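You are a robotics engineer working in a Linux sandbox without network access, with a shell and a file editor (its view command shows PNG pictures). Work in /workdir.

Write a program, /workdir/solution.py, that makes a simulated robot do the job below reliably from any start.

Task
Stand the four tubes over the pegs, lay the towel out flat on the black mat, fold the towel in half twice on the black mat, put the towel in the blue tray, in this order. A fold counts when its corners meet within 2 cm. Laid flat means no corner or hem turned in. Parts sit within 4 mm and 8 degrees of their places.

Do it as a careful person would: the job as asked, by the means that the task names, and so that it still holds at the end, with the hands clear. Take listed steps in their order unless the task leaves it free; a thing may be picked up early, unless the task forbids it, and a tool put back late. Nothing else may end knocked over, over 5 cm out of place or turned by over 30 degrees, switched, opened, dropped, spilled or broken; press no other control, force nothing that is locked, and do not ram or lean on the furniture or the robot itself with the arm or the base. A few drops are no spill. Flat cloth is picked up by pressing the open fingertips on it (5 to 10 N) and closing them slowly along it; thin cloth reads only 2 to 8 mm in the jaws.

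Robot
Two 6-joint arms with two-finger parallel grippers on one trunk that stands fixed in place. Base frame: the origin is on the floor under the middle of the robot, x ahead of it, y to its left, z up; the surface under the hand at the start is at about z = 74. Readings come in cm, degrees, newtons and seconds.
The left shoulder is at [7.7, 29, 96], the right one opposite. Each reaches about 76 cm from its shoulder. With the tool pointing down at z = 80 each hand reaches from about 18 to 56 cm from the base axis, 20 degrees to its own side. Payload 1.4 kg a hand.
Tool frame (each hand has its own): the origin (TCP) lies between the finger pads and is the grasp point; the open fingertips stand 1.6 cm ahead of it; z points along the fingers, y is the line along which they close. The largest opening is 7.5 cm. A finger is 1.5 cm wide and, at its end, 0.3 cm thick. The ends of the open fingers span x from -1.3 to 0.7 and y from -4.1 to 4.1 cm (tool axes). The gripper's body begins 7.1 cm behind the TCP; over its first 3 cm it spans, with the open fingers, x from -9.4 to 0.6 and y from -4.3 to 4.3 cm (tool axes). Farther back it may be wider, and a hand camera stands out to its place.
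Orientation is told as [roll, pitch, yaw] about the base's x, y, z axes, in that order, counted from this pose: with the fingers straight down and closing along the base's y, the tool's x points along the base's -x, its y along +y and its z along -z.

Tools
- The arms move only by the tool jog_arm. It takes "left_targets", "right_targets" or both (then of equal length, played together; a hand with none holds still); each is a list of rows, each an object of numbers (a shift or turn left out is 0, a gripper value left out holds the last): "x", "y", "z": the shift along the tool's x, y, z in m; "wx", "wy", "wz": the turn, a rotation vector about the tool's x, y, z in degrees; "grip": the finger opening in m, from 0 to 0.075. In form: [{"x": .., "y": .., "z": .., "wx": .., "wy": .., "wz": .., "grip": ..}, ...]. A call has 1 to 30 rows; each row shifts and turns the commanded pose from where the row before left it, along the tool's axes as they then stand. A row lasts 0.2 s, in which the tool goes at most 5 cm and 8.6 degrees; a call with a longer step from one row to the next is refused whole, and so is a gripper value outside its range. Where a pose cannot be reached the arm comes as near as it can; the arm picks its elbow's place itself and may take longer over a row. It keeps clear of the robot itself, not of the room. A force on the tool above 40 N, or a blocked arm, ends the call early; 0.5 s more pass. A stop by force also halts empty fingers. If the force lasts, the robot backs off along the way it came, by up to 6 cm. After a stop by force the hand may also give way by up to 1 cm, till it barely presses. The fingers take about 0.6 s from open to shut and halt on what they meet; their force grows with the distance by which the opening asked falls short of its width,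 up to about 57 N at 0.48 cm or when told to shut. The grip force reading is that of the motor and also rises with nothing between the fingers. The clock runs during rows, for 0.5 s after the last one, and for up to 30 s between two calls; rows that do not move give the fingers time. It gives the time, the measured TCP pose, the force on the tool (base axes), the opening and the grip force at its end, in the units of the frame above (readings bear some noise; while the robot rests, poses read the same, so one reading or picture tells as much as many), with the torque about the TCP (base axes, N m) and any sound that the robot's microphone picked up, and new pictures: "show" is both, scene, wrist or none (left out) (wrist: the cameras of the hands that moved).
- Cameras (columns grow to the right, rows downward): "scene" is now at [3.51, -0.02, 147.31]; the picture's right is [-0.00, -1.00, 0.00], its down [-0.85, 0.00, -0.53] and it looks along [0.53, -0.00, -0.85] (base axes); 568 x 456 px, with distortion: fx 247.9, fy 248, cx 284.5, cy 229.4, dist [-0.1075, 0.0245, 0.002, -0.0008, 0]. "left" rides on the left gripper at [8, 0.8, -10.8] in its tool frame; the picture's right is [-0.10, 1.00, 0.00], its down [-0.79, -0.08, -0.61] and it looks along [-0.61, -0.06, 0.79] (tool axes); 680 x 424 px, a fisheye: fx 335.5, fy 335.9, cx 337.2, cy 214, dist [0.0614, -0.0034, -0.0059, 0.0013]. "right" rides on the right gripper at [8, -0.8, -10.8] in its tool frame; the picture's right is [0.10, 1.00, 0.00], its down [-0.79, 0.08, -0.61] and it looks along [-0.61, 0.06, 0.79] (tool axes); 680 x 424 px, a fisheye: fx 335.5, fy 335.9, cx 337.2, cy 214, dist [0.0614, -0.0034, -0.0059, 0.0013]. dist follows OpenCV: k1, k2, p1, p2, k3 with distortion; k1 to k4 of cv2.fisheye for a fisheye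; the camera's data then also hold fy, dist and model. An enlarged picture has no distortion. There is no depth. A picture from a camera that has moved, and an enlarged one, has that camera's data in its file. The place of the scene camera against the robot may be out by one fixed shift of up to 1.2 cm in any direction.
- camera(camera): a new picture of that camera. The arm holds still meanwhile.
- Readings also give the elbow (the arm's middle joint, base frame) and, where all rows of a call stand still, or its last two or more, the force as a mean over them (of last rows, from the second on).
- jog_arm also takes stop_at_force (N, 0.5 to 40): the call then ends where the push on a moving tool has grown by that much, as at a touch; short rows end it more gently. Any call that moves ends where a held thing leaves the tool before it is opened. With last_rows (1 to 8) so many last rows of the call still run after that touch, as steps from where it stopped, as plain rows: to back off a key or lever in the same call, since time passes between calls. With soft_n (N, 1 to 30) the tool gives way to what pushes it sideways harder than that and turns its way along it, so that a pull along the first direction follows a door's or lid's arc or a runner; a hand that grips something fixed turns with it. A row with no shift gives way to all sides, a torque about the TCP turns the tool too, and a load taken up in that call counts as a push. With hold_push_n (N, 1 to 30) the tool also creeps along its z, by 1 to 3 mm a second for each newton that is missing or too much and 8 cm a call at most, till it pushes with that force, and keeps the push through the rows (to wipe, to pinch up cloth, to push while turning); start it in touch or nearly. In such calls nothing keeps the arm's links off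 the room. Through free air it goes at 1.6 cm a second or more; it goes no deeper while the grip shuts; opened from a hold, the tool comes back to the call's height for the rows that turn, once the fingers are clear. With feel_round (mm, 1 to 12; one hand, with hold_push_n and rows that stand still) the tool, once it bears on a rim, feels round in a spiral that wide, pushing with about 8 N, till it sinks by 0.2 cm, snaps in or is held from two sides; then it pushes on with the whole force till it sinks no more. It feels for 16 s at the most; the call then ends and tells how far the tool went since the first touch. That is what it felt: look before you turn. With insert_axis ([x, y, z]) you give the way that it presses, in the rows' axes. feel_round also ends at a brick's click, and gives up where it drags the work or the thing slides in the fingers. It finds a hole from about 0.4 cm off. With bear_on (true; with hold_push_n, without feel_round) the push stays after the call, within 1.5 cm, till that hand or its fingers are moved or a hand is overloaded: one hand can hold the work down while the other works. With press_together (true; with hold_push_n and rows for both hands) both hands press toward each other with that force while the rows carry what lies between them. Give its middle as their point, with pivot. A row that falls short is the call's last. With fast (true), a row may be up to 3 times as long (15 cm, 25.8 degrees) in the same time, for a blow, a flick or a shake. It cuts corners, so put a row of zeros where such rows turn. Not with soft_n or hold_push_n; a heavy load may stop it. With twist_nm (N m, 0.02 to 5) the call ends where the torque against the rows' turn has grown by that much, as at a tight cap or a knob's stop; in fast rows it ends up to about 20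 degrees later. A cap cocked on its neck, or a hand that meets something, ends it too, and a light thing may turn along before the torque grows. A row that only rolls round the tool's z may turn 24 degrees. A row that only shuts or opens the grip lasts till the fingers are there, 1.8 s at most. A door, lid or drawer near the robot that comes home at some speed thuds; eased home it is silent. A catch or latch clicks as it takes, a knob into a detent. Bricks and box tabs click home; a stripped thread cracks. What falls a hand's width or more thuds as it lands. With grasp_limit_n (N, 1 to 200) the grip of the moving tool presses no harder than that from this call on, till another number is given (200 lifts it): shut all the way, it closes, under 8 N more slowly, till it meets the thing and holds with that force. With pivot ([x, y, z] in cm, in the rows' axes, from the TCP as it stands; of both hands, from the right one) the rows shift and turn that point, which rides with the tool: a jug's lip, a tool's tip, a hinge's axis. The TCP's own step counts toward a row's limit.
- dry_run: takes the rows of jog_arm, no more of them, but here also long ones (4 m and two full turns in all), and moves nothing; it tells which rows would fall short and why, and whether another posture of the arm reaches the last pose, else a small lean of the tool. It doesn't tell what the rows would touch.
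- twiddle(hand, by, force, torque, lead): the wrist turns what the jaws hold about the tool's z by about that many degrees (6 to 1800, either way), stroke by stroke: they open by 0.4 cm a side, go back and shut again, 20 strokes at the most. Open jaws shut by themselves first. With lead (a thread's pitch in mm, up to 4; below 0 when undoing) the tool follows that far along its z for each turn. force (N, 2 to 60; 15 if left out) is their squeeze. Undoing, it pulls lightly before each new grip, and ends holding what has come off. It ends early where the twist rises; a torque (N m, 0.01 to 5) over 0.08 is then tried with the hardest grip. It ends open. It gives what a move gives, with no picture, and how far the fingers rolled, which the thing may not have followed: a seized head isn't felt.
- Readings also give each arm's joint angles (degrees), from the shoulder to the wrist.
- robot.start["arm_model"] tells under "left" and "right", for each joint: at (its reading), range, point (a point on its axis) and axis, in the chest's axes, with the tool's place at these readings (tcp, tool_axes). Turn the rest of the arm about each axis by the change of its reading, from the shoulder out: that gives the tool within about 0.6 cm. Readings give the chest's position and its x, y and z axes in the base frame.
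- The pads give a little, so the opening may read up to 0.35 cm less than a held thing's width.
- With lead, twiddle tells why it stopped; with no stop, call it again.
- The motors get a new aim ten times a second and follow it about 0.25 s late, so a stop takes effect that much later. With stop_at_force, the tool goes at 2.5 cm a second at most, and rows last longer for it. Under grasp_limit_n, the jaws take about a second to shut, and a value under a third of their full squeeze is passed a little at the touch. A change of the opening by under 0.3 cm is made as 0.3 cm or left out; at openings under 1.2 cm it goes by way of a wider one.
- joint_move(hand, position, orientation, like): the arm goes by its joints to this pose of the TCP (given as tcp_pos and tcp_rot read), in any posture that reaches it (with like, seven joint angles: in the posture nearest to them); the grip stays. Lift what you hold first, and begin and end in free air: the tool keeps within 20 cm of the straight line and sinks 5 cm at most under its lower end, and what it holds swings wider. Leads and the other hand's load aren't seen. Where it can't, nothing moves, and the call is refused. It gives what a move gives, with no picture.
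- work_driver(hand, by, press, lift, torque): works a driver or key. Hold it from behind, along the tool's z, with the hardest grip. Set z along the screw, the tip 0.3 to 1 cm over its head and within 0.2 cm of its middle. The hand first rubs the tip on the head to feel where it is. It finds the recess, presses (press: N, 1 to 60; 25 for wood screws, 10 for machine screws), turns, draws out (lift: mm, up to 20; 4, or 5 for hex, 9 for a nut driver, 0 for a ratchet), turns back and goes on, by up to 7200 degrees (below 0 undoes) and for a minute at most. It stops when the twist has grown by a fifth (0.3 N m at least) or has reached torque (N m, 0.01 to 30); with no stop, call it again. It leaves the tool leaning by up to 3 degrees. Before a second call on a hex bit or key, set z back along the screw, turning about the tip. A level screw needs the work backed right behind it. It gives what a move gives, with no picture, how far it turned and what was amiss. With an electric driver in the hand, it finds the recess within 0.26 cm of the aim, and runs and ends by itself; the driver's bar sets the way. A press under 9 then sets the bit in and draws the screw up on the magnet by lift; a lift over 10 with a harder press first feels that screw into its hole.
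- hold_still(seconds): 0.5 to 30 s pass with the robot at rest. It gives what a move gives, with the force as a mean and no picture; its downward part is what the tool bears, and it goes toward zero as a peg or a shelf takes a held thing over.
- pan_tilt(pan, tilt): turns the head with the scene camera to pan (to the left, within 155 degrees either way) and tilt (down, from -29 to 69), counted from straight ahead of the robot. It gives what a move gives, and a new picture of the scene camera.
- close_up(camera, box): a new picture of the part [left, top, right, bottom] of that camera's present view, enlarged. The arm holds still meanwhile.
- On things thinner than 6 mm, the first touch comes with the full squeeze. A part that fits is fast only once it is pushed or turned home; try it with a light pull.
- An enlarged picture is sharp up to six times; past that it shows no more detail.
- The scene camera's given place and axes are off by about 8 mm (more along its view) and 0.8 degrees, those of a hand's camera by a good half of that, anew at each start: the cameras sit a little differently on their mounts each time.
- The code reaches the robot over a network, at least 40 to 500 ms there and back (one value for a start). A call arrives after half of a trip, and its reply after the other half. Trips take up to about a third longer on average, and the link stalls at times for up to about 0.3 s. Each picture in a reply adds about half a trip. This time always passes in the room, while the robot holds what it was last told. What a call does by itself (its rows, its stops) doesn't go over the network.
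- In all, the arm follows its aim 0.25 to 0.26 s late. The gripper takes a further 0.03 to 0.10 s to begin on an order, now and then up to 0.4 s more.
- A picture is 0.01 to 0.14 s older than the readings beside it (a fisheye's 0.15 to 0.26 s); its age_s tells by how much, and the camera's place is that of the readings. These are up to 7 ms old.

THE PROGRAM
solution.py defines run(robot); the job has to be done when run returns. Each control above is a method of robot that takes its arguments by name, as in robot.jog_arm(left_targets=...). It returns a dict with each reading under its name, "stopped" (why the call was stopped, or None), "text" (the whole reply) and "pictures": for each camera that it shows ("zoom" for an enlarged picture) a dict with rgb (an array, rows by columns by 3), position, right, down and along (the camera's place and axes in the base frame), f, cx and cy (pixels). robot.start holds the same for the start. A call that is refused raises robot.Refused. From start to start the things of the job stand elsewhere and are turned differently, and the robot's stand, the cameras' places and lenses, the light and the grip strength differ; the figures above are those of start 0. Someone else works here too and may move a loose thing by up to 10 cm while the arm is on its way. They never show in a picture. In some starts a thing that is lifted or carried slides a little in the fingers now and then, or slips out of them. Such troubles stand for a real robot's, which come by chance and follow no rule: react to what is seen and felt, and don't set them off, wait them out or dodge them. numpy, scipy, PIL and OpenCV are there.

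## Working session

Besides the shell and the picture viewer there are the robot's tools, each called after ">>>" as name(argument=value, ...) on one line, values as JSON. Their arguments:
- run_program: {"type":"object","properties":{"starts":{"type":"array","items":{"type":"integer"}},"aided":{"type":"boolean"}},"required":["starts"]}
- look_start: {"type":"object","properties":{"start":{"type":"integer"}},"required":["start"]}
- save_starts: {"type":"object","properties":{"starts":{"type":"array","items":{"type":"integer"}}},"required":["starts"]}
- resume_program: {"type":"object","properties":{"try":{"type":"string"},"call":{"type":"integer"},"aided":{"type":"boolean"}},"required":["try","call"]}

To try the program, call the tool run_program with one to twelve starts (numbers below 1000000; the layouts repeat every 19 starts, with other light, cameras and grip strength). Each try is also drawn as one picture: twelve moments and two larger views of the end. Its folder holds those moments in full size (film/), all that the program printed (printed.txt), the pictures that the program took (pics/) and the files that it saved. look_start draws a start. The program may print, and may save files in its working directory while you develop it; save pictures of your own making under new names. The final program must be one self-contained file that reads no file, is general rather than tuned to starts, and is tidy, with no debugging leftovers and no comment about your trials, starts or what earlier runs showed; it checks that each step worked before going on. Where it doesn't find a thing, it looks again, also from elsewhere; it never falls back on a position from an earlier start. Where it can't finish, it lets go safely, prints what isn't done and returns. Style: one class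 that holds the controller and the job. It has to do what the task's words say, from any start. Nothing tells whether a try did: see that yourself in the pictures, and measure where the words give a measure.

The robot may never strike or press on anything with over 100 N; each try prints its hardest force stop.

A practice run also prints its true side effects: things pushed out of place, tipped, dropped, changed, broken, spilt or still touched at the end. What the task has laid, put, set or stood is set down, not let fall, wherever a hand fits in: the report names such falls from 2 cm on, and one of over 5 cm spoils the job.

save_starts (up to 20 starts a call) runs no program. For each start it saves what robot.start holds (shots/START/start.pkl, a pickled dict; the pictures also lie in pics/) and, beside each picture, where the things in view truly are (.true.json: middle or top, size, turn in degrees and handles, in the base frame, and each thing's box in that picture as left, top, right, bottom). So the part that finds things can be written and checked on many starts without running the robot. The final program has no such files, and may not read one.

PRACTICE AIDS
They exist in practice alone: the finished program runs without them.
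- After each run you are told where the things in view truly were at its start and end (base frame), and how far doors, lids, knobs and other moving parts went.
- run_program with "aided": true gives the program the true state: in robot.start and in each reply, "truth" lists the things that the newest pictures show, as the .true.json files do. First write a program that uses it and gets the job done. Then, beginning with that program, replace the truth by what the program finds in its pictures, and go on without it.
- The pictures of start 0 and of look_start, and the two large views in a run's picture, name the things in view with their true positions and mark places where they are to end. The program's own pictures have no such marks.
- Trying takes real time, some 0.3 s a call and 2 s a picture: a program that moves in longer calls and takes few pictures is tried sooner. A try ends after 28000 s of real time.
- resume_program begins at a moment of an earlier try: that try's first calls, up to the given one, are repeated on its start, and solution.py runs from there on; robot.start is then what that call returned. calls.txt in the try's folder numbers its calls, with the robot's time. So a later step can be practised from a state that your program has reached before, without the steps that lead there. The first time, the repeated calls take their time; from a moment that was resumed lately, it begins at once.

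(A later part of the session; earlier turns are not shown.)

```bash
cd /workdir; cat dev/t55.py; python3 dev/t55.py '141_start14[69]' -t | cut -c1-220 | head -40; grep -E 'BENCH|PLAN|SAVED|BLOCKED' runs/141_start149/log.txt | cut -c1-220 | head -30
```

```text
import glob,pickle,numpy as np,sys
for r in sorted(glob.glob('/workdir/runs/'+sys.argv[1])):
    last={}; 
    for f in sorted(glob.glob(r+'/v/*scene*.pkl')):
        v=pickle.load(open(f,'rb')); T={}
        for t in v.get('truth') or []:
            p=t.get('middle') or t.get('centre') or t.get('top')
            if p is not None and t['name'] not in('towel','tray'): T.setdefault(t['name'],[]).append(np.array(p))
        for n,ps in T.items():
            if n in last and (n!='rinsed tube' or len(ps)==len(last[n][0])==4):
                d=max(min(np.linalg.norm(p-q) for q in last[n][0]) for p in ps)
                if d>2.5 and (n!='rinsed tube' or '-t' in sys.argv): print(r[-12:],n,round(d,1),last[n][1],f[-18:-4])
            last[n]=(ps,f[-18:-4])
141_start146 rinsed tube 16.3 v/0060_scene_z v/0085_scene_z
141_start146 rinsed tube 5.9 v/0085_scene_z v/0114_scene_z
141_start146 rinsed tube 6.0 v/0114_scene_z v/0144_scene_z
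141_start146 rinsed tube 5.9 v/0144_scene_z v/0174_scene_z
141_start146 peg drainer 6.8 v/0246_scene_z v/0270_scene_z
141_start146 rinsed tube 6.7 v/0246_scene_z v/0270_scene_z
141_start149 rinsed tube 17.4 v/0060_scene_z v/0091_scene_z
141_start149 rinsed tube 6.0 v/0091_scene_z v/0117_scene_z
141_start149 rinsed tube 6.0 v/0117_scene_z v/0147_scene_z
141_start149 rinsed tube 6.0 v/0147_scene_z v/0178_scene_z
141_start149 peg drainer 5.1 v/0244_scene_z v/0265_scene_z
141_start149 rinsed tube 5.6 v/0244_scene_z v/0265_scene_z
141_start149 rinsed tube 12.8 v/0362_scene_z v/0364_scene_z
141_start149 rinsed tube 12.7 v/0364_scene_z v/0391_scene_z
[57 t=75.6 rt=159] SAVED cal
[60 t=80.6 rt=162] BENCH 0 4 [[31.9, -28.2], [32.4, -22.1], [41.1, -33.0], [24.5, -24.0]]
[60 t=80.6 rt=162] PLAN [ 41.07 -32.97  74.  ] [ 54.69 -21.87  75.45] 3.8 lean 25 heads [0, 10] rooms 2.9 2.0
[91 t=118.0 rt=211] BENCH 1 3 [[31.9, -28.2], [32.4, -22.1], [24.6, -24.0]]
[91 t=118.0 rt=211] PLAN [ 32.44 -22.08  74.  ] [ 54.63 -27.92  75.45] 3.8 lean 25 heads [60, 70] rooms 2.2 2.0
[117 t=153.1 rt=258] BENCH 2 2 [[31.9, -28.2], [24.6, -24.0]]
[117 t=153.1 rt=258] PLAN [ 31.94 -28.16  74.  ] [ 48.65 -21.84  75.45] 3.8 lean 25 heads [50, 10] rooms 2.1 2.0
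[147 t=190.2 rt=304] BENCH 3 1 [[24.6, -24.0]]
[147 t=190.2 rt=304] PLAN [ 24.55 -23.99  74.  ] [ 48.61 -27.91  75.45] 3.8 lean -25 heads [20, -120] rooms 3.5 2.0
[178 t=233.6 rt=359] BENCH 4 0 []
[179 t=235.1 rt=360] SAVED tubes
[346 t=549.4 rt=922] SAVED flat0
[512 t=865.8 rt=1520] BLOCKED stopped in row 5 (right hand): the force on the tool passed its limit at 40 N (the readings are from after the stop); the commanded pose is now the measured one
[543 t=909.6 rt=1567] SAVED flat1
[584 t=970.2 rt=1661] SAVED fold11
[642 t=1049.9 rt=1799] SAVED fold21
[668 t=1087.7 rt=1875] SAVED tray1
```

```bash
cd /workdir; wc -l src/*.py; cat src/a_head.py src/b_geom.py src/c_motion.py
```

```text
  106 src/a_head.py
  174 src/b_geom.py
  139 src/c_motion.py
  219 src/d_cam.py
  120 src/e_tubes_see.py
  161 src/f_tubes.py
  199 src/g_cloth_see.py
  355 src/h_cloth.py
  109 src/i_fold.py
 1582 total
"""Stand four tubes over the pegs, spread the towel, fold it twice and put it in the tray.

Lengths are in cm and angles in degrees.  A pose is (position, 3 x 3 axes) of a hand's TCP.
"""
import contextlib
import itertools

import cv2
import numpy as np
from scipy import ndimage
from scipy.optimize import least_squares
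from scipy.spatial.transform import Rotation

HANDS = ("left", "right")
OTHER = {"left": "right", "right": "left"}
SIDE = {"left": 1, "right": -1}
AHEAD, LEFT, UP = np.eye(3)
SIDES = np.array([-AHEAD, AHEAD, LEFT, -LEFT])  # of the spread towel: near, far, left, right
CORNERS = np.array([[0, 2], [0, 3], [1, 2], [1, 3]])  # the sides that meet in each
FINGERS_DOWN = np.diag([-1.0, 1.0, -1.0])

# The arm, with the joints in the order: yaw, shoulder, elbow, wrist pitch, wrist side, roll.
ARM_BASE = {"left": np.array([6.0, 30.0, 96.0]), "right": np.array([6.0, -30.0, 96.0])}
SHOULDER, UPPER_ARM, FOREARM, WRIST, HAND = 2.0, 26.4, (24.5, 6.0), 7.4, np.array([4.4, 0, 16.63])
LINKS = (([0, 0, 0], 2, 1, 0), ([SHOULDER, 0, 0], 1, 1, 0), ([0, 0, UPPER_ARM], 1, 1, 90),  # offset, axis, sign, zero
         ([FOREARM[0], 0, FOREARM[1]], 1, 1, 90), ([0, 0, -WRIST], 0, 1, 0), ([0, 0, 0], 2, -1, 0))
JOINT_LOW = np.array([-140.0, -75.0, 29.0, -88.0, -88.0, -118.0])  # a straighter elbow wobbles
JOINT_HIGH = np.array([140.0, 118.0, 175.0, 88.0, 88.0, 118.0])
FRICTION = np.array([0.35, 1.3, 0.9, 0.75, 0.9, 0.8])  # how far a moving joint trails its aim
SAG = np.array([0.0, 0.2, 0.0, 0.1, 0.0, 0.0])
LAG = np.array([0.0, 0.0, 0.0, 0.7, 0.5, 0.5])  # in rows: the wrist follows later than the arm
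STIFFNESS = np.array([80.0, 80.0, 80.0, 10.0, 10.0, 10.0])  # N m / rad
ROW_NAMES, ROW_LIMITS = ("x", "y", "z", "wx", "wy", "wz"), np.array([0.0495, 8.5])
FINGERTIP = np.array([0.0, 0.0, 1.6])
# The robot's shape: balls that hold hand, forearm and upper arm, points on the hand's body and
# camera (both in the tool's axes), and the rounded front edge (x, z, radius) of its plate.
HAND_BALLS = np.array([[0, 0, 0], [-4.4, 0, -9], [8, 0, -10.8], [-4.4, 0, -17]])
BALL_SIZES = np.r_[3.5, 7.7, 3.5, 6.5, [6.0] * 3, 8.0, [3.0] * 7]
HAND_SKIN = np.array([*itertools.product((-9.4, -6, -2.7, 0.6), (-4.3, -1.4, 1.4, 4.3), (-7.1,)),
                      *itertools.product((-9.4, 0.6), (-4.3, -1.4, 1.4, 4.3), (-10, -13)),
                      *itertools.product((6, 10), (-2.5, 0, 2.5), (-12.6, -9))])
FINGER_SKIN = np.array([[x, side * (3 - z / 4), z] for side in (1, -1) for z in (1.6, -0.5, -2.5, -4.5, -6.5)
                        for x in (0.5, min(z, 0) - 1)])
PLATE_EDGE = (14.1, 82.3, 3.5)
PLATE_TOP = np.array([[15, 15, 86], [15, -15, 86], [7, -15, 86], [7, 15, 86]])
ROOM = 2.0  # what is wanted round the arm
# What the hand hides of its own camera's picture, and how unsure the calibrated figures are.
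OWN_HAND = np.array([[60, 424], [85, 310], [165, 200], [235, 148], [280, 148], [275, 315],
                     [395, 315], [395, 148], [450, 148], [520, 200], [600, 310], [620, 424]])
ARM_DOUBT = np.r_[2, 2, 2, 3, 3, 3, 0.5, 0.5, 1.2, 1.2, 1.2, 0.3, 0.3, 0.3, 0.3, 0.3, 0.5, 0.4, 0.4, 0.4]
SCENE_DOUBT = np.r_[1.0, 1.0, 1.2, 0.8, 0.8, 0.8]
# Postures over the mat for calibrating: ahead, outward, height; heading inward, lean, tip inward.
CALIBRATION = ((-19, 18, 20, -20, 10, 30), (-7, 12, 11, -20, -30, 10), (-5, 1, 11, -30, -20, 10),
               (-8, 6, 11, -50, 20, 30), (6, 7, 11, 0, 20, 0), (-16, -2, 20, 30, 10, 0),
               (3, 17, 14, 110, 20, -10), (-17, 16, 14, 70, -20, -10))

TABLE_Z, MAT_Z = 74.0, 74.3
BASE_Z = 75.45  # of the drainer
TUBE = np.array([[0, 1.33], [6.25, 1.33], [6.5, 1.13]])  # rings: height, radius
PEG = np.array([[0, 0.85], [3.2, 0.85], [3.6, 0.45]])
PEG_SPACING = 6.0
PEG_BIAS = 0.2  # how much farther off than the held tube a peg seems to the hand's camera
CELL = 0.1  # of plan views
GREY = 60.0  # pictures are balanced so that dark grey has this value
TOWEL = (33.5, 25.5)  # length and width
AREA = TOWEL[0] * TOWEL[1]
HEM = (1.1, 3.6)  # how far the outermost red stripes may be from the towel's edges
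CHECK = 5.0  # from stripe to stripe
TRAY, TRAY_FLOOR, TRAY_RIM = np.array([11.0, 9.0]), 74.4, 76.2  # half its length and width, and its heights
FLING = 14.0  # cm a row: so fast that the cloth's free edge trails behind
PASSES, STALLS = 30, 4  # how often the towel may be laid anew, and how often by both hands to no gain
# The ways of the two folds: the part of the way, the height as a share of the way, and the part of the last tilt.
ARCH = ((0.1, 0.15, -0.3), (0.3, 0.34, 0), (0.5, 0.4, 0.35), (0.73, 0.27, 0.85), (0.91, 0.11, 1), (1, 0, 1))
PEEL = ((0.07, 0.08, 0), (0.17, 0.12, 0.1), (0.33, 0.14, 0.4), (0.8, 0.13, 1), (0.95, 0.07, 1), (1, 0, 1))
RIM_WAY = ((-17, 6), (-3, 6), (4.3, 4.8), (6.3, 1.3))  # of the folded towel's fold: along the tray, and the height


class Unfinished(Exception):
    """A step could not be done."""


class Blocked(Unfinished):
    """A hand met something, or lost what it held."""


class Job:
    """The controller and the job."""

    def __init__(self, robot):
        self.robot = robot
        self.now = dict(robot.start)
        self.arm_error = {hand: np.zeros(len(ARM_DOUBT)) for hand in HANDS}
        self.scene_error = np.zeros(6)
        self.gains = {}
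        self.sightings = []
        self.mat = None  # x, y, yaw, half depth, half width
        self.wall = np.inf  # its y
        self.obstacles = []  # upright cylinders: x, y, radius, top
        self.sent, self.goal, self.lead = {}, {}, {}
        self.tube = None  # foot and axis, in the tool's axes, of the tube that is held
        self.tabs = {}  # how the cloth lies in each hand that holds it
        self.drift = 0.0  # how much farther ahead than it was meant to the towel tends to land
        self.dice = np.random.default_rng(0)  # so that a step is not tried twice in the very same way
        turns = np.stack(self.every(*[np.arange(-96, 97, 12)] * 3), -1)
        self.nudges = Rotation.from_rotvec(turns[self.length(turns) < 100], degrees=True).as_matrix()

    # ------------------------------------------------------------------ geometry

    @staticmethod
    def turn(vector):
        """Rotation matrix of a rotation vector."""
        return cv2.Rodrigues(np.radians(np.asarray(vector, float)))[0]

    @staticmethod
    def turn_between(a, b):
        """Rotation vector, in the axes a, that leads from the axes a to the axes b."""
        return Rotation.from_matrix(np.swapaxes(a, -1, -2) @ b).as_rotvec(degrees=True)

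    @staticmethod
    def angle_between(a, b):
        return np.degrees(np.arccos(np.clip(((a * b).sum((-2, -1)) - 1) / 2, -1, 1)))

    @staticmethod
    def about(axis, angle):
        """Rotation matrices for angles about the x, y or z axis (0, 1 or 2)."""
        c, s = np.cos(np.radians(angle)), np.sin(np.radians(angle))
        i, j = (axis + 1) % 3, (axis + 2) % 3
        m = np.zeros(np.shape(angle) + (3, 3))
        m[..., axis, axis], m[..., i, i], m[..., j, j], m[..., j, i], m[..., i, j] = 1, c, c, s, -s
        return m

    @staticmethod
    def length(v):
        return np.linalg.norm(v, axis=-1)

    def unit(self, v):
        return np.asarray(v, float) / (self.length(v)[..., None] + 1e-12)

    @staticmethod
    def heading(v):
        return np.degrees(np.arctan2(v[..., 1], v[..., 0]))

    def level(self, heading):
        """Level unit vector with this heading."""
        return self.about(2, heading)[..., 0]

    @staticmethod
    def every(*ranges):
        """All combinations of the values, as one flat array for each range."""
        return [values.ravel() for values in np.meshgrid(*ranges, indexing="ij")]

    def axes(self, heading=0.0, lean=0.0, side=0.0):
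        """Tool axes: the fingers lean from straight down toward the heading, then to its left."""
        return self.about(2, heading) @ self.about(1, np.negative(lean)) @ self.about(0, side) @ FINGERS_DOWN

    def chain(self, hand, q):
        """Nominal pose at the joint angles q, and each joint's point and axis."""
        p, frame, points, spins = ARM_BASE[hand] + 0 * q[..., :3], np.eye(3), [], []
        for joint, (offset, axis, sign, zero) in enumerate(LINKS):
            p = p + frame @ offset
            frame = frame @ self.about(axis, sign * (q[..., joint] - zero))
            points.append(p)
            spins.append(sign * frame[..., axis])
        frame = frame @ FINGERS_DOWN
        return (p + frame @ HAND, frame), np.stack(points, -2), np.stack(spins, -2)

    def solve(self, hand, pose):
        """Nominal joint angles for a pose; out of reach the elbow comes out under its limit."""
        p, frame = pose
        wrist = p - frame @ HAND - ARM_BASE[hand]
        yaw = self.heading(wrist)
        frame = self.about(2, -yaw) @ frame
        side, pitch = np.arcsin(np.clip(frame[..., 1, 2], -1, 1)), np.arctan2(frame[..., 0, 2], -frame[..., 2, 2])
        roll = np.arctan2(frame[..., 1, 0], frame[..., 1, 1])
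        r = self.length(wrist[..., :2]) - SHOULDER - WRIST * np.sin(pitch)
        h = wrist[..., 2] + WRIST * np.cos(pitch)
        fore = np.hypot(*FOREARM)
        c = (r * r + h * h - UPPER_ARM ** 2 - fore ** 2) / (2 * UPPER_ARM * fore)
        crook = np.arctan2(FOREARM[1], FOREARM[0])
        straightest = np.cos(np.radians(JOINT_LOW[2]) - crook)
        bend = np.arccos(np.clip(c, -1, straightest))
        shoulder = np.arctan2(r, h) - np.arctan2(fore * np.sin(bend), UPPER_ARM + fore * np.cos(bend))
        shoulder, elbow, pitch, side, roll = np.degrees([shoulder, bend + crook, pitch, side, roll])
        beyond = 40 * np.maximum(c - straightest, 0)
        return np.stack([yaw, shoulder, elbow - beyond, 180 - pitch - shoulder - elbow, side, roll], -1)

    @staticmethod
    def joint_errors(q, error):
        """True less read joint angles: fixed offsets, and the bending under the arm's weight."""
        upper, fore = np.sin(np.radians(q[..., 1:2])), np.sin(np.radians(q[..., 1:2] + q[..., 2:3] - 14))
        return error[:6] + error[6] * (upper + fore) * np.eye(6)[1] + error[7] * fore * np.eye(6)[2]

    def true_pose(self, hand, q, error=None):
        """Where the hand really is when its joints read q."""
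        error = self.arm_error[hand] if error is None else error
        p, frame = self.chain(hand, q + self.joint_errors(q, error))[0]
        tilt = self.turn(error[11:14])
        return ARM_BASE[hand] + error[8:11] + (p - ARM_BASE[hand]) @ tilt.T, tilt @ frame

    def joints_for(self, hand, pose):
        """The joint readings at which the hand really has this pose."""
        error = self.arm_error[hand]
        tilt = self.turn(error[11:14])
        q = self.solve(hand, (ARM_BASE[hand] + (pose[0] - ARM_BASE[hand] - error[8:11]) @ tilt, tilt.T @ pose[1]))
        return q - self.joint_errors(q, error)

    def joints(self, hand):
        q = np.delete(np.array(self.now[hand + "_joint angles"], float), 2) - [0, 0, 0, 0, 90, 0]
        return q * ([-1, 1, 1, 1, 1, -1] if hand == "left" else [1, 1, 1, 1, -1, 1])

    def pose(self, hand):
        return self.true_pose(hand, self.joints(hand))

    def aim(self, hand):
        """The pose that the hand was last sent to."""
        return self.true_pose(hand, self.goal[hand])

    @staticmethod
    def at_tip(tip, frame):
        """The pose that puts the fingertips at a point."""
        return np.asarray(tip, float) - frame @ FINGERTIP, frame

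    def tip(self, hand):
        p, frame = self.pose(hand)
        return p + frame @ FINGERTIP

    def bearing(self, hand, point):
        return self.heading(point - ARM_BASE[hand])

    # ------------------------------------------------------------- room to move

    @staticmethod
    def carried(pose, points):
        """Where points that are given in the tool's axes lie at a pose."""
        return pose[0][..., None, :] + points @ np.swapaxes(pose[1], -1, -2)

    def balls(self, hand, q):
        """The middles of the balls (BALL_SIZES) that hold the hand, the forearm and the upper arm."""
        pose, points, _ = self.chain(hand, q)
        shoulder, elbow, wrist = np.moveaxis(points[..., 1:4, :], -2, 0)
        return np.concatenate([self.carried(pose, HAND_BALLS), np.linspace(wrist, elbow, 4, axis=-2),
                               np.linspace(elbow, shoulder, 7, axis=-2)], -2)

    def gap(self, balls, others, sizes=BALL_SIZES, other_sizes=BALL_SIZES):
        between = self.length(balls[..., :, None, :] - others[..., None, :, :])
        return (between - sizes[:, None] - other_sizes).min((-2, -1))

    def room(self, hand, pose, other=None):
        """How far, in cm, the arm at poses stays from its limits, the robot, the wall and what is on the table.

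        other is the pose of the other hand, where that one matters.
        """
        q = self.joints_for(hand, pose)
        balls, skin = self.balls(hand, q), self.carried(pose, HAND_SKIN)
        plate = np.hypot(np.maximum(balls[..., :4, 0] - PLATE_EDGE[0], 0), balls[..., :4, 2] - PLATE_EDGE[1])
        rooms = [np.minimum(q - JOINT_LOW, JOINT_HIGH - q).min(-1) / 3,
                 (plate - PLATE_EDGE[2] - BALL_SIZES[:4]).min(-1),
                 self.gap(balls[..., :4, :], balls[..., 8:, :], BALL_SIZES[:4], BALL_SIZES[8:]),
                 (self.wall - balls[..., 1] - BALL_SIZES).min(-1),
                 skin[..., 2].min(-1) - TABLE_Z]
        skin = np.concatenate([skin, self.carried(pose, FINGER_SKIN)], -2)
        for x, y, radius, top in self.obstacles:
            apart = np.maximum(self.length(skin[..., :2] - [x, y]) - radius, skin[..., 2] - top).min(-1)
            rooms.append(np.where(self.length(pose[0][..., :2] - [x, y]) < 1.5, np.inf, apart))  # between the fingers
        if other is not None:
            rooms.append(self.gap(balls, self.balls(OTHER[hand], self.joints_for(OTHER[hand], other))))
        return np.min(rooms, axis=0)

    def best(self, hand, tips, frames, cost, other=None):
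        """The number of the cheapest of the axes with room at all its fingertip points, and that room."""
        room = np.min([self.room(hand, self.at_tip(tip, frames), other) for tip in tips], axis=0)
        number = np.argmin(cost + 40 * np.maximum(ROOM - room, 0))
        return number, room[number]

    def easy(self, hand, tip, frame, before, other=None):
        """The fingertips at a point, with axes that have room and are near to the given ones and to those before."""
        frames = frame @ self.nudges
        cost = self.angle_between(frame, frames) + 0.5 * self.angle_between(before, frames)
        return self.at_tip(tip, frames[self.best(hand, [tip], frames, cost, other)[0]])

    # -------------------------------------------------------------------- motion

    def call(self, tool, **arguments):
        reply = getattr(self.robot, tool)(**arguments)
        self.now.update(reply)
        return reply

    def take_over(self, hand, q):
        """Start afresh from joint angles, reached by the robot's own joint move, which tells it what to aim at."""
        p, frame = self.chain(hand, q)[0]
        angles = Rotation.from_matrix(frame @ FINGERS_DOWN).as_euler("xyz", degrees=True)
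        try:
            there = not self.call("joint_move", hand=hand, position=p.tolist(), orientation=angles.tolist(),
                                  like=list(self.now[hand + "_joint angles"]))["stopped"]
        except self.robot.Refused:
            there = False
        self.sent[hand] = self.goal[hand] = q if there else self.joints(hand)
        self.lead[hand] = np.zeros(6)

    def send(self, aims, grips=None, fast=False, again=True):
        """Play joint aims (hand: list) and openings (hand: one number, or one for each of the first aims)."""
        path, firsts = [dict(self.sent)], []
        for aim in zip(*aims.values()):
            for parts in itertools.count(1):
                steps = {hand: np.linspace(path[-1][hand], q, parts + 1) for hand, q in zip(aims, aim)}
                if all(np.all(self.length(self.rows(hand, steps[hand]).reshape(-1, 2, 3)) < ROW_LIMITS * (3 if fast else 1))
                       for hand in aims):
                    break
            firsts.append(len(path) - 1)
            path += [{hand: steps[hand][i + 1] for hand in aims} for i in range(parts)]
        rows = {hand: [dict(zip(ROW_NAMES, row)) for row in self.rows(hand, np.array([q[hand] for q in path])).tolist()]
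                for hand in aims}
        for hand, openings in (grips or {}).items():
            for first, opening in zip(firsts, np.atleast_1d(openings)):
                rows[hand][first]["grip"] = float(opening) / 100
        for first in range(0, len(path) - 1, 30):
            reply = self.call("jog_arm", fast=fast, **{hand + "_targets": rows[hand][first:first + 30] for hand in aims})
            self.sent.update(path[:first + 31][-1])
            if reply["stopped"] or "hand out of reach" in reply["text"]:
                goals, rest = dict(self.goal), path[min(first + 30, len(path) - 1):]
                for hand in aims:
                    self.take_over(hand, self.joints(hand))
                if reply["stopped"] or not again:
                    raise Blocked(reply["stopped"] or "a pose was out of reach")
                self.goal = goals
                self.send({hand: [q[hand] for q in rest] for hand in aims}, again=False)
                return

    def rows(self, hand, path):
        """The rows of jog_arm that lead along a path of joint angles."""
        p, frames = self.chain(hand, path)[0]
        shifts = np.einsum("nij,ni->nj", frames[:-1], np.diff(p, axis=0)) / 100
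        return np.c_[shifts, self.turn_between(frames[:-1], frames[1:])]

    def follow(self, paths, grips=None, fast=False, forces=None):
        """Follow paths of joint angles, each joint's aim leading it by its friction and its lag.

        forces (hand: vector, in N) are what the fingertips are to exert meanwhile.
        """
        aims = {hand: [] for hand in paths}
        for hand, path in paths.items():
            for q in np.clip([*path, path[-1]], JOINT_LOW + 1, JOINT_HIGH - 1):
                change, self.goal[hand] = q - self.goal[hand], q
                self.lead[hand] = np.clip(self.lead[hand] + 6 * change, -FRICTION, FRICTION)
                (p, frame), points, spins = self.chain(hand, q)
                torque = np.cross(spins, p + frame @ FINGERTIP - points) @ (forces[hand] if forces else 0 * UP) / 100
                ahead = self.lead[hand] + np.clip(LAG * change, -6, 6) + np.degrees(torque / STIFFNESS)
                aims[hand].append(np.clip(q + ahead - SAG, JOINT_LOW, JOINT_HIGH))
        self.send(aims, grips, fast)

    def line(self, a, b, count):
        turn = self.turn_between(a[1], b[1])
        return [(a[0] + (b[0] - a[0]) * s, a[1] @ self.turn(turn * s))
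                for s in np.arange(1, count + 1) / count]

    def glide(self, ways, step=3.5, grips=None):
        """Move hands together in straight lines through their lists of poses."""
        at = {hand: self.aim(hand) for hand in ways}
        paths = {hand: [] for hand in ways}
        for poses in zip(*ways.values()):
            to = dict(zip(ways, poses))
            count = 1 + int(max(max(self.length(to[hand][0] - at[hand][0]) / step,
                                    self.angle_between(at[hand][1], to[hand][1]) / max(7.5, 1.7 * step)) for hand in ways))
            for hand in ways:
                paths[hand] += [self.joints_for(hand, pose) for pose in self.line(at[hand], to[hand], count)]
            at = to
        self.follow(paths, grips, fast=step > 5)

    def move(self, hand, *poses, step=3.5, grip=None):
        self.glide({hand: poses}, step, None if grip is None else {hand: grip})

    def sweep(self, poses, grip=None):
        """Move hands (hand: pose) through free air, evenly in their joints, in an arch if need be."""
        ends = {hand: np.array([self.goal[hand], self.joints_for(hand, pose)]) for hand, pose in poses.items()}
        count = max(int(np.ptp(ends[hand], axis=0).max() / 15) + 2 for hand in ends)
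        arch = np.sin(np.linspace(0, np.pi, count + 1))[:, None] * UP
        paths = {}
        for hand in ends:
            p, frame = self.true_pose(hand, np.linspace(*ends[hand], count + 1))
            p[:, 2] = np.maximum(p[:, 2], np.linspace(p[0, 2], p[-1, 2], count + 1))
            ways = (p + np.arange(0, 13, 3)[:, None, None] * arch, frame)
            room = np.minimum(self.room(hand, (ways[0], np.broadcast_to(frame, (5, *frame.shape)))), ROOM)
            paths[hand] = self.joints_for(hand, (ways[0][np.argmax(room.sum(1).round(1))], frame))[1:]
        self.follow(paths, None if grip is None else dict.fromkeys(paths, grip))

    def settle(self, *hands, within=0.2, tries=4):
        """Nudge the joints that friction has left short, till the hands are where they were sent."""
        for _ in range(tries):
            aims = {}
            for hand in hands:
                (p, frame), (goal, goal_frame) = self.pose(hand), self.aim(hand)
                if max(np.linalg.norm(p - goal), np.linalg.norm(self.turn_between(frame, goal_frame)) / 6) < within:
                    continue
                short, lead = self.goal[hand] - self.joints(hand), self.lead[hand]
                pushing = short * lead > 0
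                nudged = np.where(pushing, np.sign(short) * np.maximum(np.abs(lead + short), 0.8 * FRICTION),
                                  0.8 * FRICTION * np.sign(short))
                self.lead[hand] = np.clip(np.where(np.abs(short) > within / 2, nudged, lead),
                                          -2.5 * FRICTION, 2.5 * FRICTION)
                aims[hand] = [np.clip(self.goal[hand] + self.lead[hand] - SAG, JOINT_LOW, JOINT_HIGH)]
            if not aims:
                return
            self.send(aims)

    def grip(self, openings):
        """Open or shut fingers (hand: opening) while the hands stand."""
        self.send({hand: [self.sent[hand]] for hand in openings}, openings)

    def squeeze(self, hands, force):
        """Limit how hard, and so how fast, the fingers shut."""
        for hand in hands:
            self.call("jog_arm", grasp_limit_n=force, **{hand + "_targets": [{"x": 0}]})

    def parked(self, hand):
        return ARM_BASE[hand] + [13.5, -1 if hand == "left" else -5, 0], self.axes(-15 if hand == "left" else -5)

    def park(self, *hands):
        self.sweep({hand: self.parked(hand) for hand in hands})
```

```bash
cd /workdir; cat src/h_cloth.py
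```

```text
    # ---------------------------------------------------------- handling the towel

    def hold(self, hand, edge, inward, deep, out, dip=1.5, offs=(0, -10, 10), other=None, edges=None, via=()):
        """How to pinch the cloth at a point of its edge: one fingertip lands that deep inward, the other that far out.

        dip is the tilt that lets both touch, and offs are the turns that the pinch may have.  edges, at a
        corner, are the directions of the edge that is to be stretched between the hands and of the other one.
        via are points to which the fingertips are to go later.
        """
        off, flip, lean = self.every(offs, (90, -90), range(-30, 61, 10))
        heading = self.heading(inward) + off
        inward = self.level(heading)
        frames = Rotation.from_rotvec(dip * np.cross(inward, UP), degrees=True).as_matrix() @ self.axes(heading + flip, lean)
        tips = np.r_[edge[:2], MAT_Z + (deep + out) / 2 * np.radians(dip - 1.5)] + (deep - out) / 2 * inward
        cost = 0.3 * np.abs(lean) + 0.4 * np.abs(off) - 12 * self.level(heading + flip) @ self.level(self.bearing(hand, edge))
        if edges is not None:
            cost += 30 * (frames[..., 0] @ (edges[0] - edges[1]) > 0)
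        i, room = self.best(hand, [tips, tips + 7 * UP, *via], frames, cost, other)
        tab = None if edges is None else edges @ self.turn(90 * np.cross(inward[i], UP)) @ frames[i]
        return dict(tip=tips[i], frame=frames[i], room=room, opening=deep + out, inward=inward[i], tab=tab)

    def corner_hold(self, hand, corner, toward=None, other=None, bite=1.3):
        """How to pinch a corner; toward is the direction of its edge to the other hand, if that is known."""
        edges = corner["edges"]
        spot = corner["tip"] + bite * edges.sum(0)
        if toward is None:
            return self.hold(hand, spot, edges.sum(0), 1.3, bite + 1.4, offs=range(-45, 46, 15), other=other)
        edges = edges[np.argsort(-edges @ toward)]
        offs = np.arange(0, 91, 15) * np.cross(edges[1], edges[0])[2]
        return self.hold(hand, spot, edges[1], 1.3, bite + 1.4, offs=offs, other=other, edges=edges)

    def press(self, holds, force):
        """Set the open fingertips down and press them on."""
        def above(height):
            return {hand: self.at_tip(hold["tip"] + height * UP, hold["frame"]) for hand, hold in holds.items()}

        self.sweep(above(6), grip=max(hold["opening"] for hold in holds.values()))
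        self.glide({hand: [pose] for hand, pose in above(1.4).items()}, step=2.5)
        self.settle(*holds, within=0.25, tries=3)
        self.glide({hand: [pose] for hand, pose in above(0).items()}, step=0.7)
        self.follow({hand: [self.goal[hand]] for hand in holds}, forces=dict.fromkeys(holds, -force * UP))

    def pinch(self, holds, force=10.0):
        """Press the open fingertips down and close them slowly along the cloth."""
        self.press(holds, force)
        openings = np.r_[np.arange(max(hold["opening"] for hold in holds.values()) - 0.33, 0.8, -0.33), 0, 0]
        try:
            self.send({hand: [self.sent[hand]] * len(openings) for hand in holds}, dict.fromkeys(holds, openings))
        except Blocked:  # cloth that shifts between the closing fingers is taken for lost
            self.grip(dict.fromkeys(holds, 0))
        self.tabs.update({hand: hold["tab"] for hand, hold in holds.items()})

    def slide(self, holds, ways, openings, force, push):
        """Press the fingers on and slide them along short ways (hand: vector) while they go through the openings.

        push is the first guess of the force that this takes; it is corrected by how far they get.
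        """
        self.press(holds, force)
        along = {hand: self.unit(way * [1, 1, 0]) for hand, way in ways.items()}
        tips = {hand: hold["tip"] + (self.tip(hand) - hold["tip"]) @ along[hand] * along[hand] for hand, hold in holds.items()}
        pushes = dict.fromkeys(holds, push)
        for opening in openings:
            tips = {hand: tip + ways[hand] / len(openings) for hand, tip in tips.items()}
            paths = {hand: [self.joints_for(hand, self.at_tip(tips[hand], hold["frame"]))] for hand, hold in holds.items()}
            forces = {hand: pushes[hand] * along[hand] - force * UP for hand in holds}
            try:
                self.follow(paths, dict.fromkeys(holds, opening), forces=forces)
            except Blocked:  # cloth that shifts between the fingers is taken for lost
                self.follow(paths, dict.fromkeys(holds, opening), forces=forces)
            for hand in holds:
                pushes[hand] = np.clip(pushes[hand] + 3 * (tips[hand] - self.tip(hand)) @ along[hand], -force, 2 * force)
        self.follow({hand: [self.joints_for(hand, self.at_tip(self.tip(hand), hold["frame"]))] for hand, hold in holds.items()})

    def gather(self, holds, force=5.0):
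        """Pinch an edge without shifting the cloth: the inner finger stays put, and the outer one sweeps the edge up."""
        opening = max(hold["opening"] for hold in holds.values())
        self.slide(holds, {hand: (opening - 0.6) / 2 * hold["inward"] for hand, hold in holds.items()},
                   np.r_[np.linspace(opening, 0.6, int(2 * opening))[1:-1], 0], force, 0.55 * force)
        self.tabs.update({hand: hold["tab"] for hand, hold in holds.items()})

    def smooth(self, strokes, reach, dip=3.5, force=5.0):
        """Hold the cloth down with one finger and stroke it flat with the other (hand: spot and direction)."""
        holds = {hand: self.hold(hand, spot, -out, 0, 0.6, -dip, offs=(0, -15, 15)) for hand, (spot, out) in strokes.items()}
        for hand, hold in holds.items():
            hold["tip"][2] = strokes[hand][0][2]
        self.slide(holds, {hand: (reach - 0.6) / 2 * (np.radians(dip) * UP - hold["inward"]) for hand, hold in holds.items()},
                   np.linspace(0.6, reach, int(reach) + 1)[1:], force, 0.3 * force)
        self.rise(*holds)

    def drag(self, shifts, force=4.0):
        """Shift the uppermost layer of cloth with a fingertip (hand: spot and shift), and park."""
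        holds = {hand: self.hold(hand, spot, shift, 0.3, 0.3, offs=range(-90, 91, 15)) for hand, (spot, shift) in shifts.items()}
        for hand, hold in holds.items():
            hold["tip"][2] = shifts[hand][0][2]
        self.slide(holds, {hand: shift for hand, (_, shift) in shifts.items()}, [0.6] * 4, force, 0.5 * force)
        self.rise(*holds)
        self.park(*holds)

    def pat(self, hems):
        """Press hems flat (hand: a point of the hem and the direction out over it)."""
        holds = {hand: self.hold(hand, point, -out, 1.4, -0.4, offs=(0, -15, 15)) for hand, (point, out) in hems.items()}
        self.press(holds, 8)
        self.rise(*holds)

    def rise(self, *hands):
        """Take the fingers straight up off the cloth."""
        self.glide({hand: [(self.aim(hand)[0] + height * UP, self.aim(hand)[1]) for height in (0.5, 1.5, 5)] for hand in hands}, 2)

    def smooth_corners(self, corners, height):
        """Stroke near corners (hand: where the tip belongs) out along their diagonals, and park."""
        outward = {hand: self.unit(SIDE[hand] * LEFT - AHEAD) for hand in corners}
        self.smooth({hand: (tip - 4.6 * outward[hand] + height * UP, outward[hand]) for hand, tip in corners.items()}, 4.6)
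        self.pat({hand: (tip - 0.2 * outward[hand], outward[hand]) for hand, tip in corners.items()})
        self.park(*corners)

    def lift(self, holds, height=2.0):
        """Lift what was pinched a little; True if all hands then hold cloth."""
        self.glide({hand: [self.at_tip(self.tip(hand) + height * UP, hold["frame"])] for hand, hold in holds.items()}, step=1.5)
        return all(map(self.holding, holds))

    def holding(self, hand):
        return hand in self.tabs and 0.05 < self.now[hand + "_width"] < 2.4

    def lead_tips(self, ways, step=3.5):
        """Lead fingertips through points with axes near to wanted ones (hand: list of both)."""
        at = {hand: self.aim(hand) for hand in ways}
        poses = {hand: [] for hand in ways}
        for stage in zip(*ways.values()):
            at = {hand: self.at_tip(tip, at[hand][1]) for hand, (tip, _) in zip(ways, stage)}
            for hand, (tip, frame) in zip(ways, stage):
                at[hand] = self.easy(hand, tip, frame, at[hand][1], at.get(OTHER[hand]))
                poses[hand].append(at[hand])
        self.glide(poses, step)

    def let_go(self, outward, low=0.4, fall=0.3):
        """Open the fingers a little and stroke the pinched edges flat, outward (hand: direction), and park.

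        The strokes end that low, and begin by fall higher.
        """
        self.grip(dict.fromkeys(outward, 1.5))
        ways = {}
        for hand, out in outward.items():
            start, frame = np.r_[self.tip(hand)[:2], MAT_Z], self.aim(hand)[1]
            strokes = ((0.4, low + fall), (1.5, low + 0.7 * fall), (2.5, low + 0.2 * fall), (3.7, low), (4, 3.5))
            ways[hand] = [(start + far * out + height * UP, frame) for far, height in strokes]
        self.lead_tips(ways, step=1.4)
        self.shed(*outward)

    def shed(self, *hands):
        """Open the fingers wide and raise them, pointing down, so that no cloth stays on them; then park."""
        ways = {}
        for hand in hands:
            self.tabs.pop(hand, None)
            frame = self.aim(hand)[1]
            upright = Rotation.align_vectors([-UP], [frame[:, 2]])[0].as_matrix() @ frame
            ways[hand] = [(np.r_[np.clip(self.tip(hand)[:2], [29, -99], [54, 99]), MAT_Z + 15], upright)]
        self.grip(dict.fromkeys(hands, 4.5))
        self.lead_tips(ways)
        self.park(*hands)

    def put_down(self):
        """After a mishap: lower what is still held onto the mat, let go of it and park."""
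        for hand in sorted(HANDS, key=self.holding):
            if self.holding(hand) and self.tip(hand)[2] > MAT_Z + 4:
                with contextlib.suppress(Blocked):
                    self.carry({held: [[*self.mat[:2], MAT_Z + 2.5] + 12 * SIDE[held] * LEFT]
                                for held in filter(self.holding, HANDS)}, 0)
            for _ in range(3):
                with contextlib.suppress(Blocked):
                    self.grip({hand: 3})
                    self.rise(hand)
                    self.shed(hand)
                    break

    # --------------------------------------------------------- spreading the towel

    def carry(self, ways, tilts, yaw=0.0, step=3.5):
        """Lead the fingertips through points (hand: list), the cloth leaving the jaws tilted that far toward a yaw."""
        def axes(hand, tilt):
            tab = self.tabs[hand]
            if tab is None:
                tab = np.array([[0, -SIDE[hand] * 0.87, 0.5], [0, SIDE[hand] * 0.5, 0.87]])
            sheet = np.array([-SIDE[hand] * LEFT, -UP]) @ (self.about(2, yaw) @ self.about(1, -tilt)).T
            return Rotation.align_vectors(sheet, tab)[0].as_matrix()

        self.lead_tips({hand: [(tip, axes(hand, tilt)) for tip, tilt in zip(tips, np.broadcast_to(tilts, len(tips)))]
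                        for hand, tips in ways.items()}, step)

    def span(self):
        return self.length(self.tip("left") - self.tip("right"))

    def abreast(self, middles, width, yaw=0.0):
        """Ways for both hands, that far apart, about a way of the middle between them."""
        return {hand: np.array(middles) + SIDE[hand] * width / 2 * self.level(yaw + 90) for hand in HANDS}

    def home(self):
        """Where the middle of the spread towel belongs: on the mat, and in good reach."""
        return np.array([np.clip(43.5, self.mat[0] - 3.6, self.mat[0] + 3.5), np.clip(2, self.mat[1] - 1, self.mat[1] + 2), MAT_Z])

    def hang(self):
        """Lift the cloth that both hands hold clear of the mat and stretch it; gives the length between them."""
        width = np.clip(self.span() - 3, 17, 27)
        top = np.array([52, self.home()[1], MAT_Z + TOWEL[0] + 4])
        self.carry({hand: [self.tip(hand) + 14 * UP, way[0]] for hand, way in self.abreast([top], width).items()}, (0, 20))
        while width - self.span() < 1.2 and width < 44 and all(map(self.holding, HANDS)):
            width += 2
            self.carry(self.abreast([top], width), 20, step=1)
        return self.span()

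    def lay(self, width):
        """Fling the cloth that hangs from both hands onto the mat, toward the robot, and let go.

        Held by a short edge it is laid askew, which brings a long edge into reach.
        """
        near, depth, yaw = self.home() + (2.2 - TOWEL[1] / 2 - self.drift) * AHEAD, TOWEL[1], 0
        if width < 27:
            near, depth, yaw = np.array([34, self.mat[1] - 6, MAT_Z]), TOWEL[0] - 2, 25
        away = self.level(yaw)
        self.carry(self.abreast([near + (depth + 3) * away + (depth + 4) * UP], width, yaw), 20, yaw)
        self.call("hold_still", seconds=0.5)
        way = near + np.outer([0.9, 0.62, 0.32, 0.05], (depth + 3) * away) + np.outer([1.03, 0.75, 0.38, 0.11], depth * UP)
        self.carry(self.abreast(way, width, yaw), 30, yaw, FLING)
        self.carry(self.abreast([near + 1.5 * UP], width, yaw), 40, yaw, 1.5)
        self.let_go({hand: self.level(yaw + 180 - 30 * SIDE[hand]) for hand in HANDS}, fall=0.1)

    def trail(self, hand):
        """Let the cloth hang from one hand, fling it onto the mat toward that hand's side, and let go."""
        way = np.array([[0, -12, 38], [0, -9, 35], [0, 0, 26], [0, 10, 16], [0, 16, 7], [0, 18, 2]]) * [1, SIDE[hand], 1]
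        way = way + [min(self.mat[0] + 2, 45), self.mat[1], MAT_Z]
        self.tabs[hand] = None
        self.carry({hand: [np.r_[self.tip(hand)[:2], way[0, 2] - 6], way[0]]}, 30)
        self.call("hold_still", seconds=0.5)
        self.carry({hand: way[1:-1]}, 30, step=FLING)
        self.carry({hand: way[-1:]}, 10, step=1.5)
        self.let_go({hand: SIDE[hand] * LEFT}, low=1.0)

    def fetch_towel(self):
        """Grip the heaped towel wherever it lies, deeper till the fingers hold some of it, and trail it onto the mat."""
        heap = self.find_heap()
        hand = "left" if heap[1] > 0 else "right"
        for _ in range(2):
            spot = np.r_[np.maximum(heap[:2] + [-2, 0] + self.dice.uniform(-2, 2, 2), [26, -99]), TABLE_Z + 0.8]
            heading, lean = self.every(self.bearing(hand, spot) + np.array([0, -20, 20]), range(0, 61, 10))
            frames = self.axes(heading, lean)
            frame = frames[self.best(hand, [spot, spot + 10 * UP], frames, 0.3 * lean + 0.1 * np.abs(heading - heading[0]))[0]]
            self.sweep({hand: self.at_tip(spot + 7 * UP - 7 * frame[:, 2], frame)}, grip=7.5)
            seen = self.heap_in(self.look(hand))
            self.mark("heap", heap=heap, seen=seen)
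            if seen is None or self.length(seen - heap) < 5:
                break
            heap = seen
        self.tabs[hand] = None
        for height in (1.6, 0.7):
            self.move(hand, *(self.at_tip(spot + above * UP, frame) for above in (6, height + 2.5)), step=2, grip=2.5)
            self.settle(hand)
            self.move(hand, self.at_tip(spot + height * UP, frame), step=1.5)
            self.grip({hand: 0})
            if self.now[hand + "_width"] > 0.13:
                break
        else:
            self.pinch({hand: dict(tip=spot - 0.3 * UP, frame=frame, opening=4, tab=None)}, 8)
        self.move(hand, self.at_tip(spot + 11 * UP, frame))
        if not self.holding(hand):
            raise Blocked("the fingers got no hold of the towel")
        self.trail(hand)

    def pair(self, plan, bite, stalls):
        """Holds for both hands at the two tips that promise most: best the ends of a long edge.

        The more often laying anew has led no further (stalls), the more it counts that they are true corners.
        """
        pairs = []
        for left, right in itertools.permutations(self.tips(plan), 2):
            apart, toward = self.length(right["tip"] - left["tip"]), self.unit(right["tip"] - left["tip"])
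            edge = min((left["edges"] @ toward).max(), (-right["edges"] @ toward).max()) > 0.87
            long = TOWEL[0] - 5 < apart < TOWEL[0] + 1.5
            cost = ((left["doubt"] + right["doubt"] + self.dice.uniform(0, 1)) * (1 + 0.7 * stalls) - 2 * edge - long * (1 + 3 * edge)
                    + 0.3 * max(22 - apart, 0) + toward[1] - 0.03 * (left["tip"][0] + right["tip"][0]))
            if apart > 15 and toward[1] < 0.3:
                pairs.append((cost, left, right, toward if edge else None))
        for _, left, right, toward in sorted(pairs, key=lambda pair: pair[0]):
            first = self.corner_hold("left", left, toward, bite=bite)
            second = self.corner_hold("right", right, None if toward is None else -toward,
                                      self.at_tip(first["tip"], first["frame"]), bite)
            if min(first["room"], second["room"]) > 0.5:
                return {"left": first, "right": second}
        return {}

    def single(self, plan, bite):
        """A hold for one hand at the surest of the tips that are in reach."""
        for tip in self.tips(plan):
            hand = "left" if tip["tip"][1] > -3 else "right"
            hold = self.corner_hold(hand, tip, bite=bite)
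            if hold["room"] > 0.5:
                return {hand: hold}
        return {}

    def lay_anew(self, plan, misses, stalls):
        """Pick the towel up by two tips, or else by one, and lay it down again; False if the fingers missed it.

        misses tells how often in a row that has happened, and stalls how often it has led no further.
        """
        holds, bite = {}, 1.3 + 0.4 * (misses % 3)
        if plan["area"] > 150 and misses < 4:
            holds = stalls < STALLS and self.pair(plan, bite, stalls) or self.single(plan, bite)
        if not holds:
            self.fetch_towel()
            return True
        self.pinch(holds)
        if not self.lift(holds) and (misses < 2 or not any(map(self.holding, HANDS))):
            self.let_go({hand: -hold["inward"] for hand, hold in holds.items()}, low=0.6)
            return False
        width = self.hang() if all(map(self.holding, HANDS)) else None
        if all(map(self.holding, HANDS)):
            self.lay(width - 0.3)
            return True
        for hand in filter(self.holding, HANDS):
            if OTHER[hand] in holds:
                self.tabs.pop(OTHER[hand])
                self.grip({OTHER[hand]: 3.5})
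                self.rise(OTHER[hand])
                self.park(OTHER[hand])
            self.trail(hand)
            return True
        raise Blocked("the towel slipped out of the fingers")

    def spread_towel(self, anew):
        """Lay the towel anew, and stroke its curled corners out, till it is seen to lie flat on the mat.

        With anew it is laid at least once.
        """
        misses = stalls = largest = 0
        for passes in range(PASSES):
            try:
                plan = self.see_towel()
                towel = self.spread(plan)
                if towel and passes and not misses:
                    self.drift = np.clip(self.drift + 0.5 * (towel["corners"][:, 0].mean() - self.home()[0]), -1.5, 1.5)
                if towel and (passes or not anew) and self.well_placed(towel, passes / PASSES):
                    curled = {hand: towel["corners"][i] for i, hand in enumerate(HANDS) if towel["missing"][i] > 0.55}
                    if curled:
                        self.smooth_corners(curled, 0)
                        plan = self.see_towel()
                        towel = self.spread(plan)
                    if towel and self.lies_flat(towel, passes / PASSES):
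                        return towel
                stalls = stalls + 1 if plan["area"] < min(1.05 * largest, 0.95 * AREA) and stalls < STALLS else 0
                largest = largest if stalls else plan["area"]
                misses = 0 if self.lay_anew(plan, misses, stalls) else misses + 1
            except Blocked as trouble:
                print("while spreading the towel:", trouble)
                self.put_down()
                misses += 1
        raise Unfinished("the towel would not lie flat")
```

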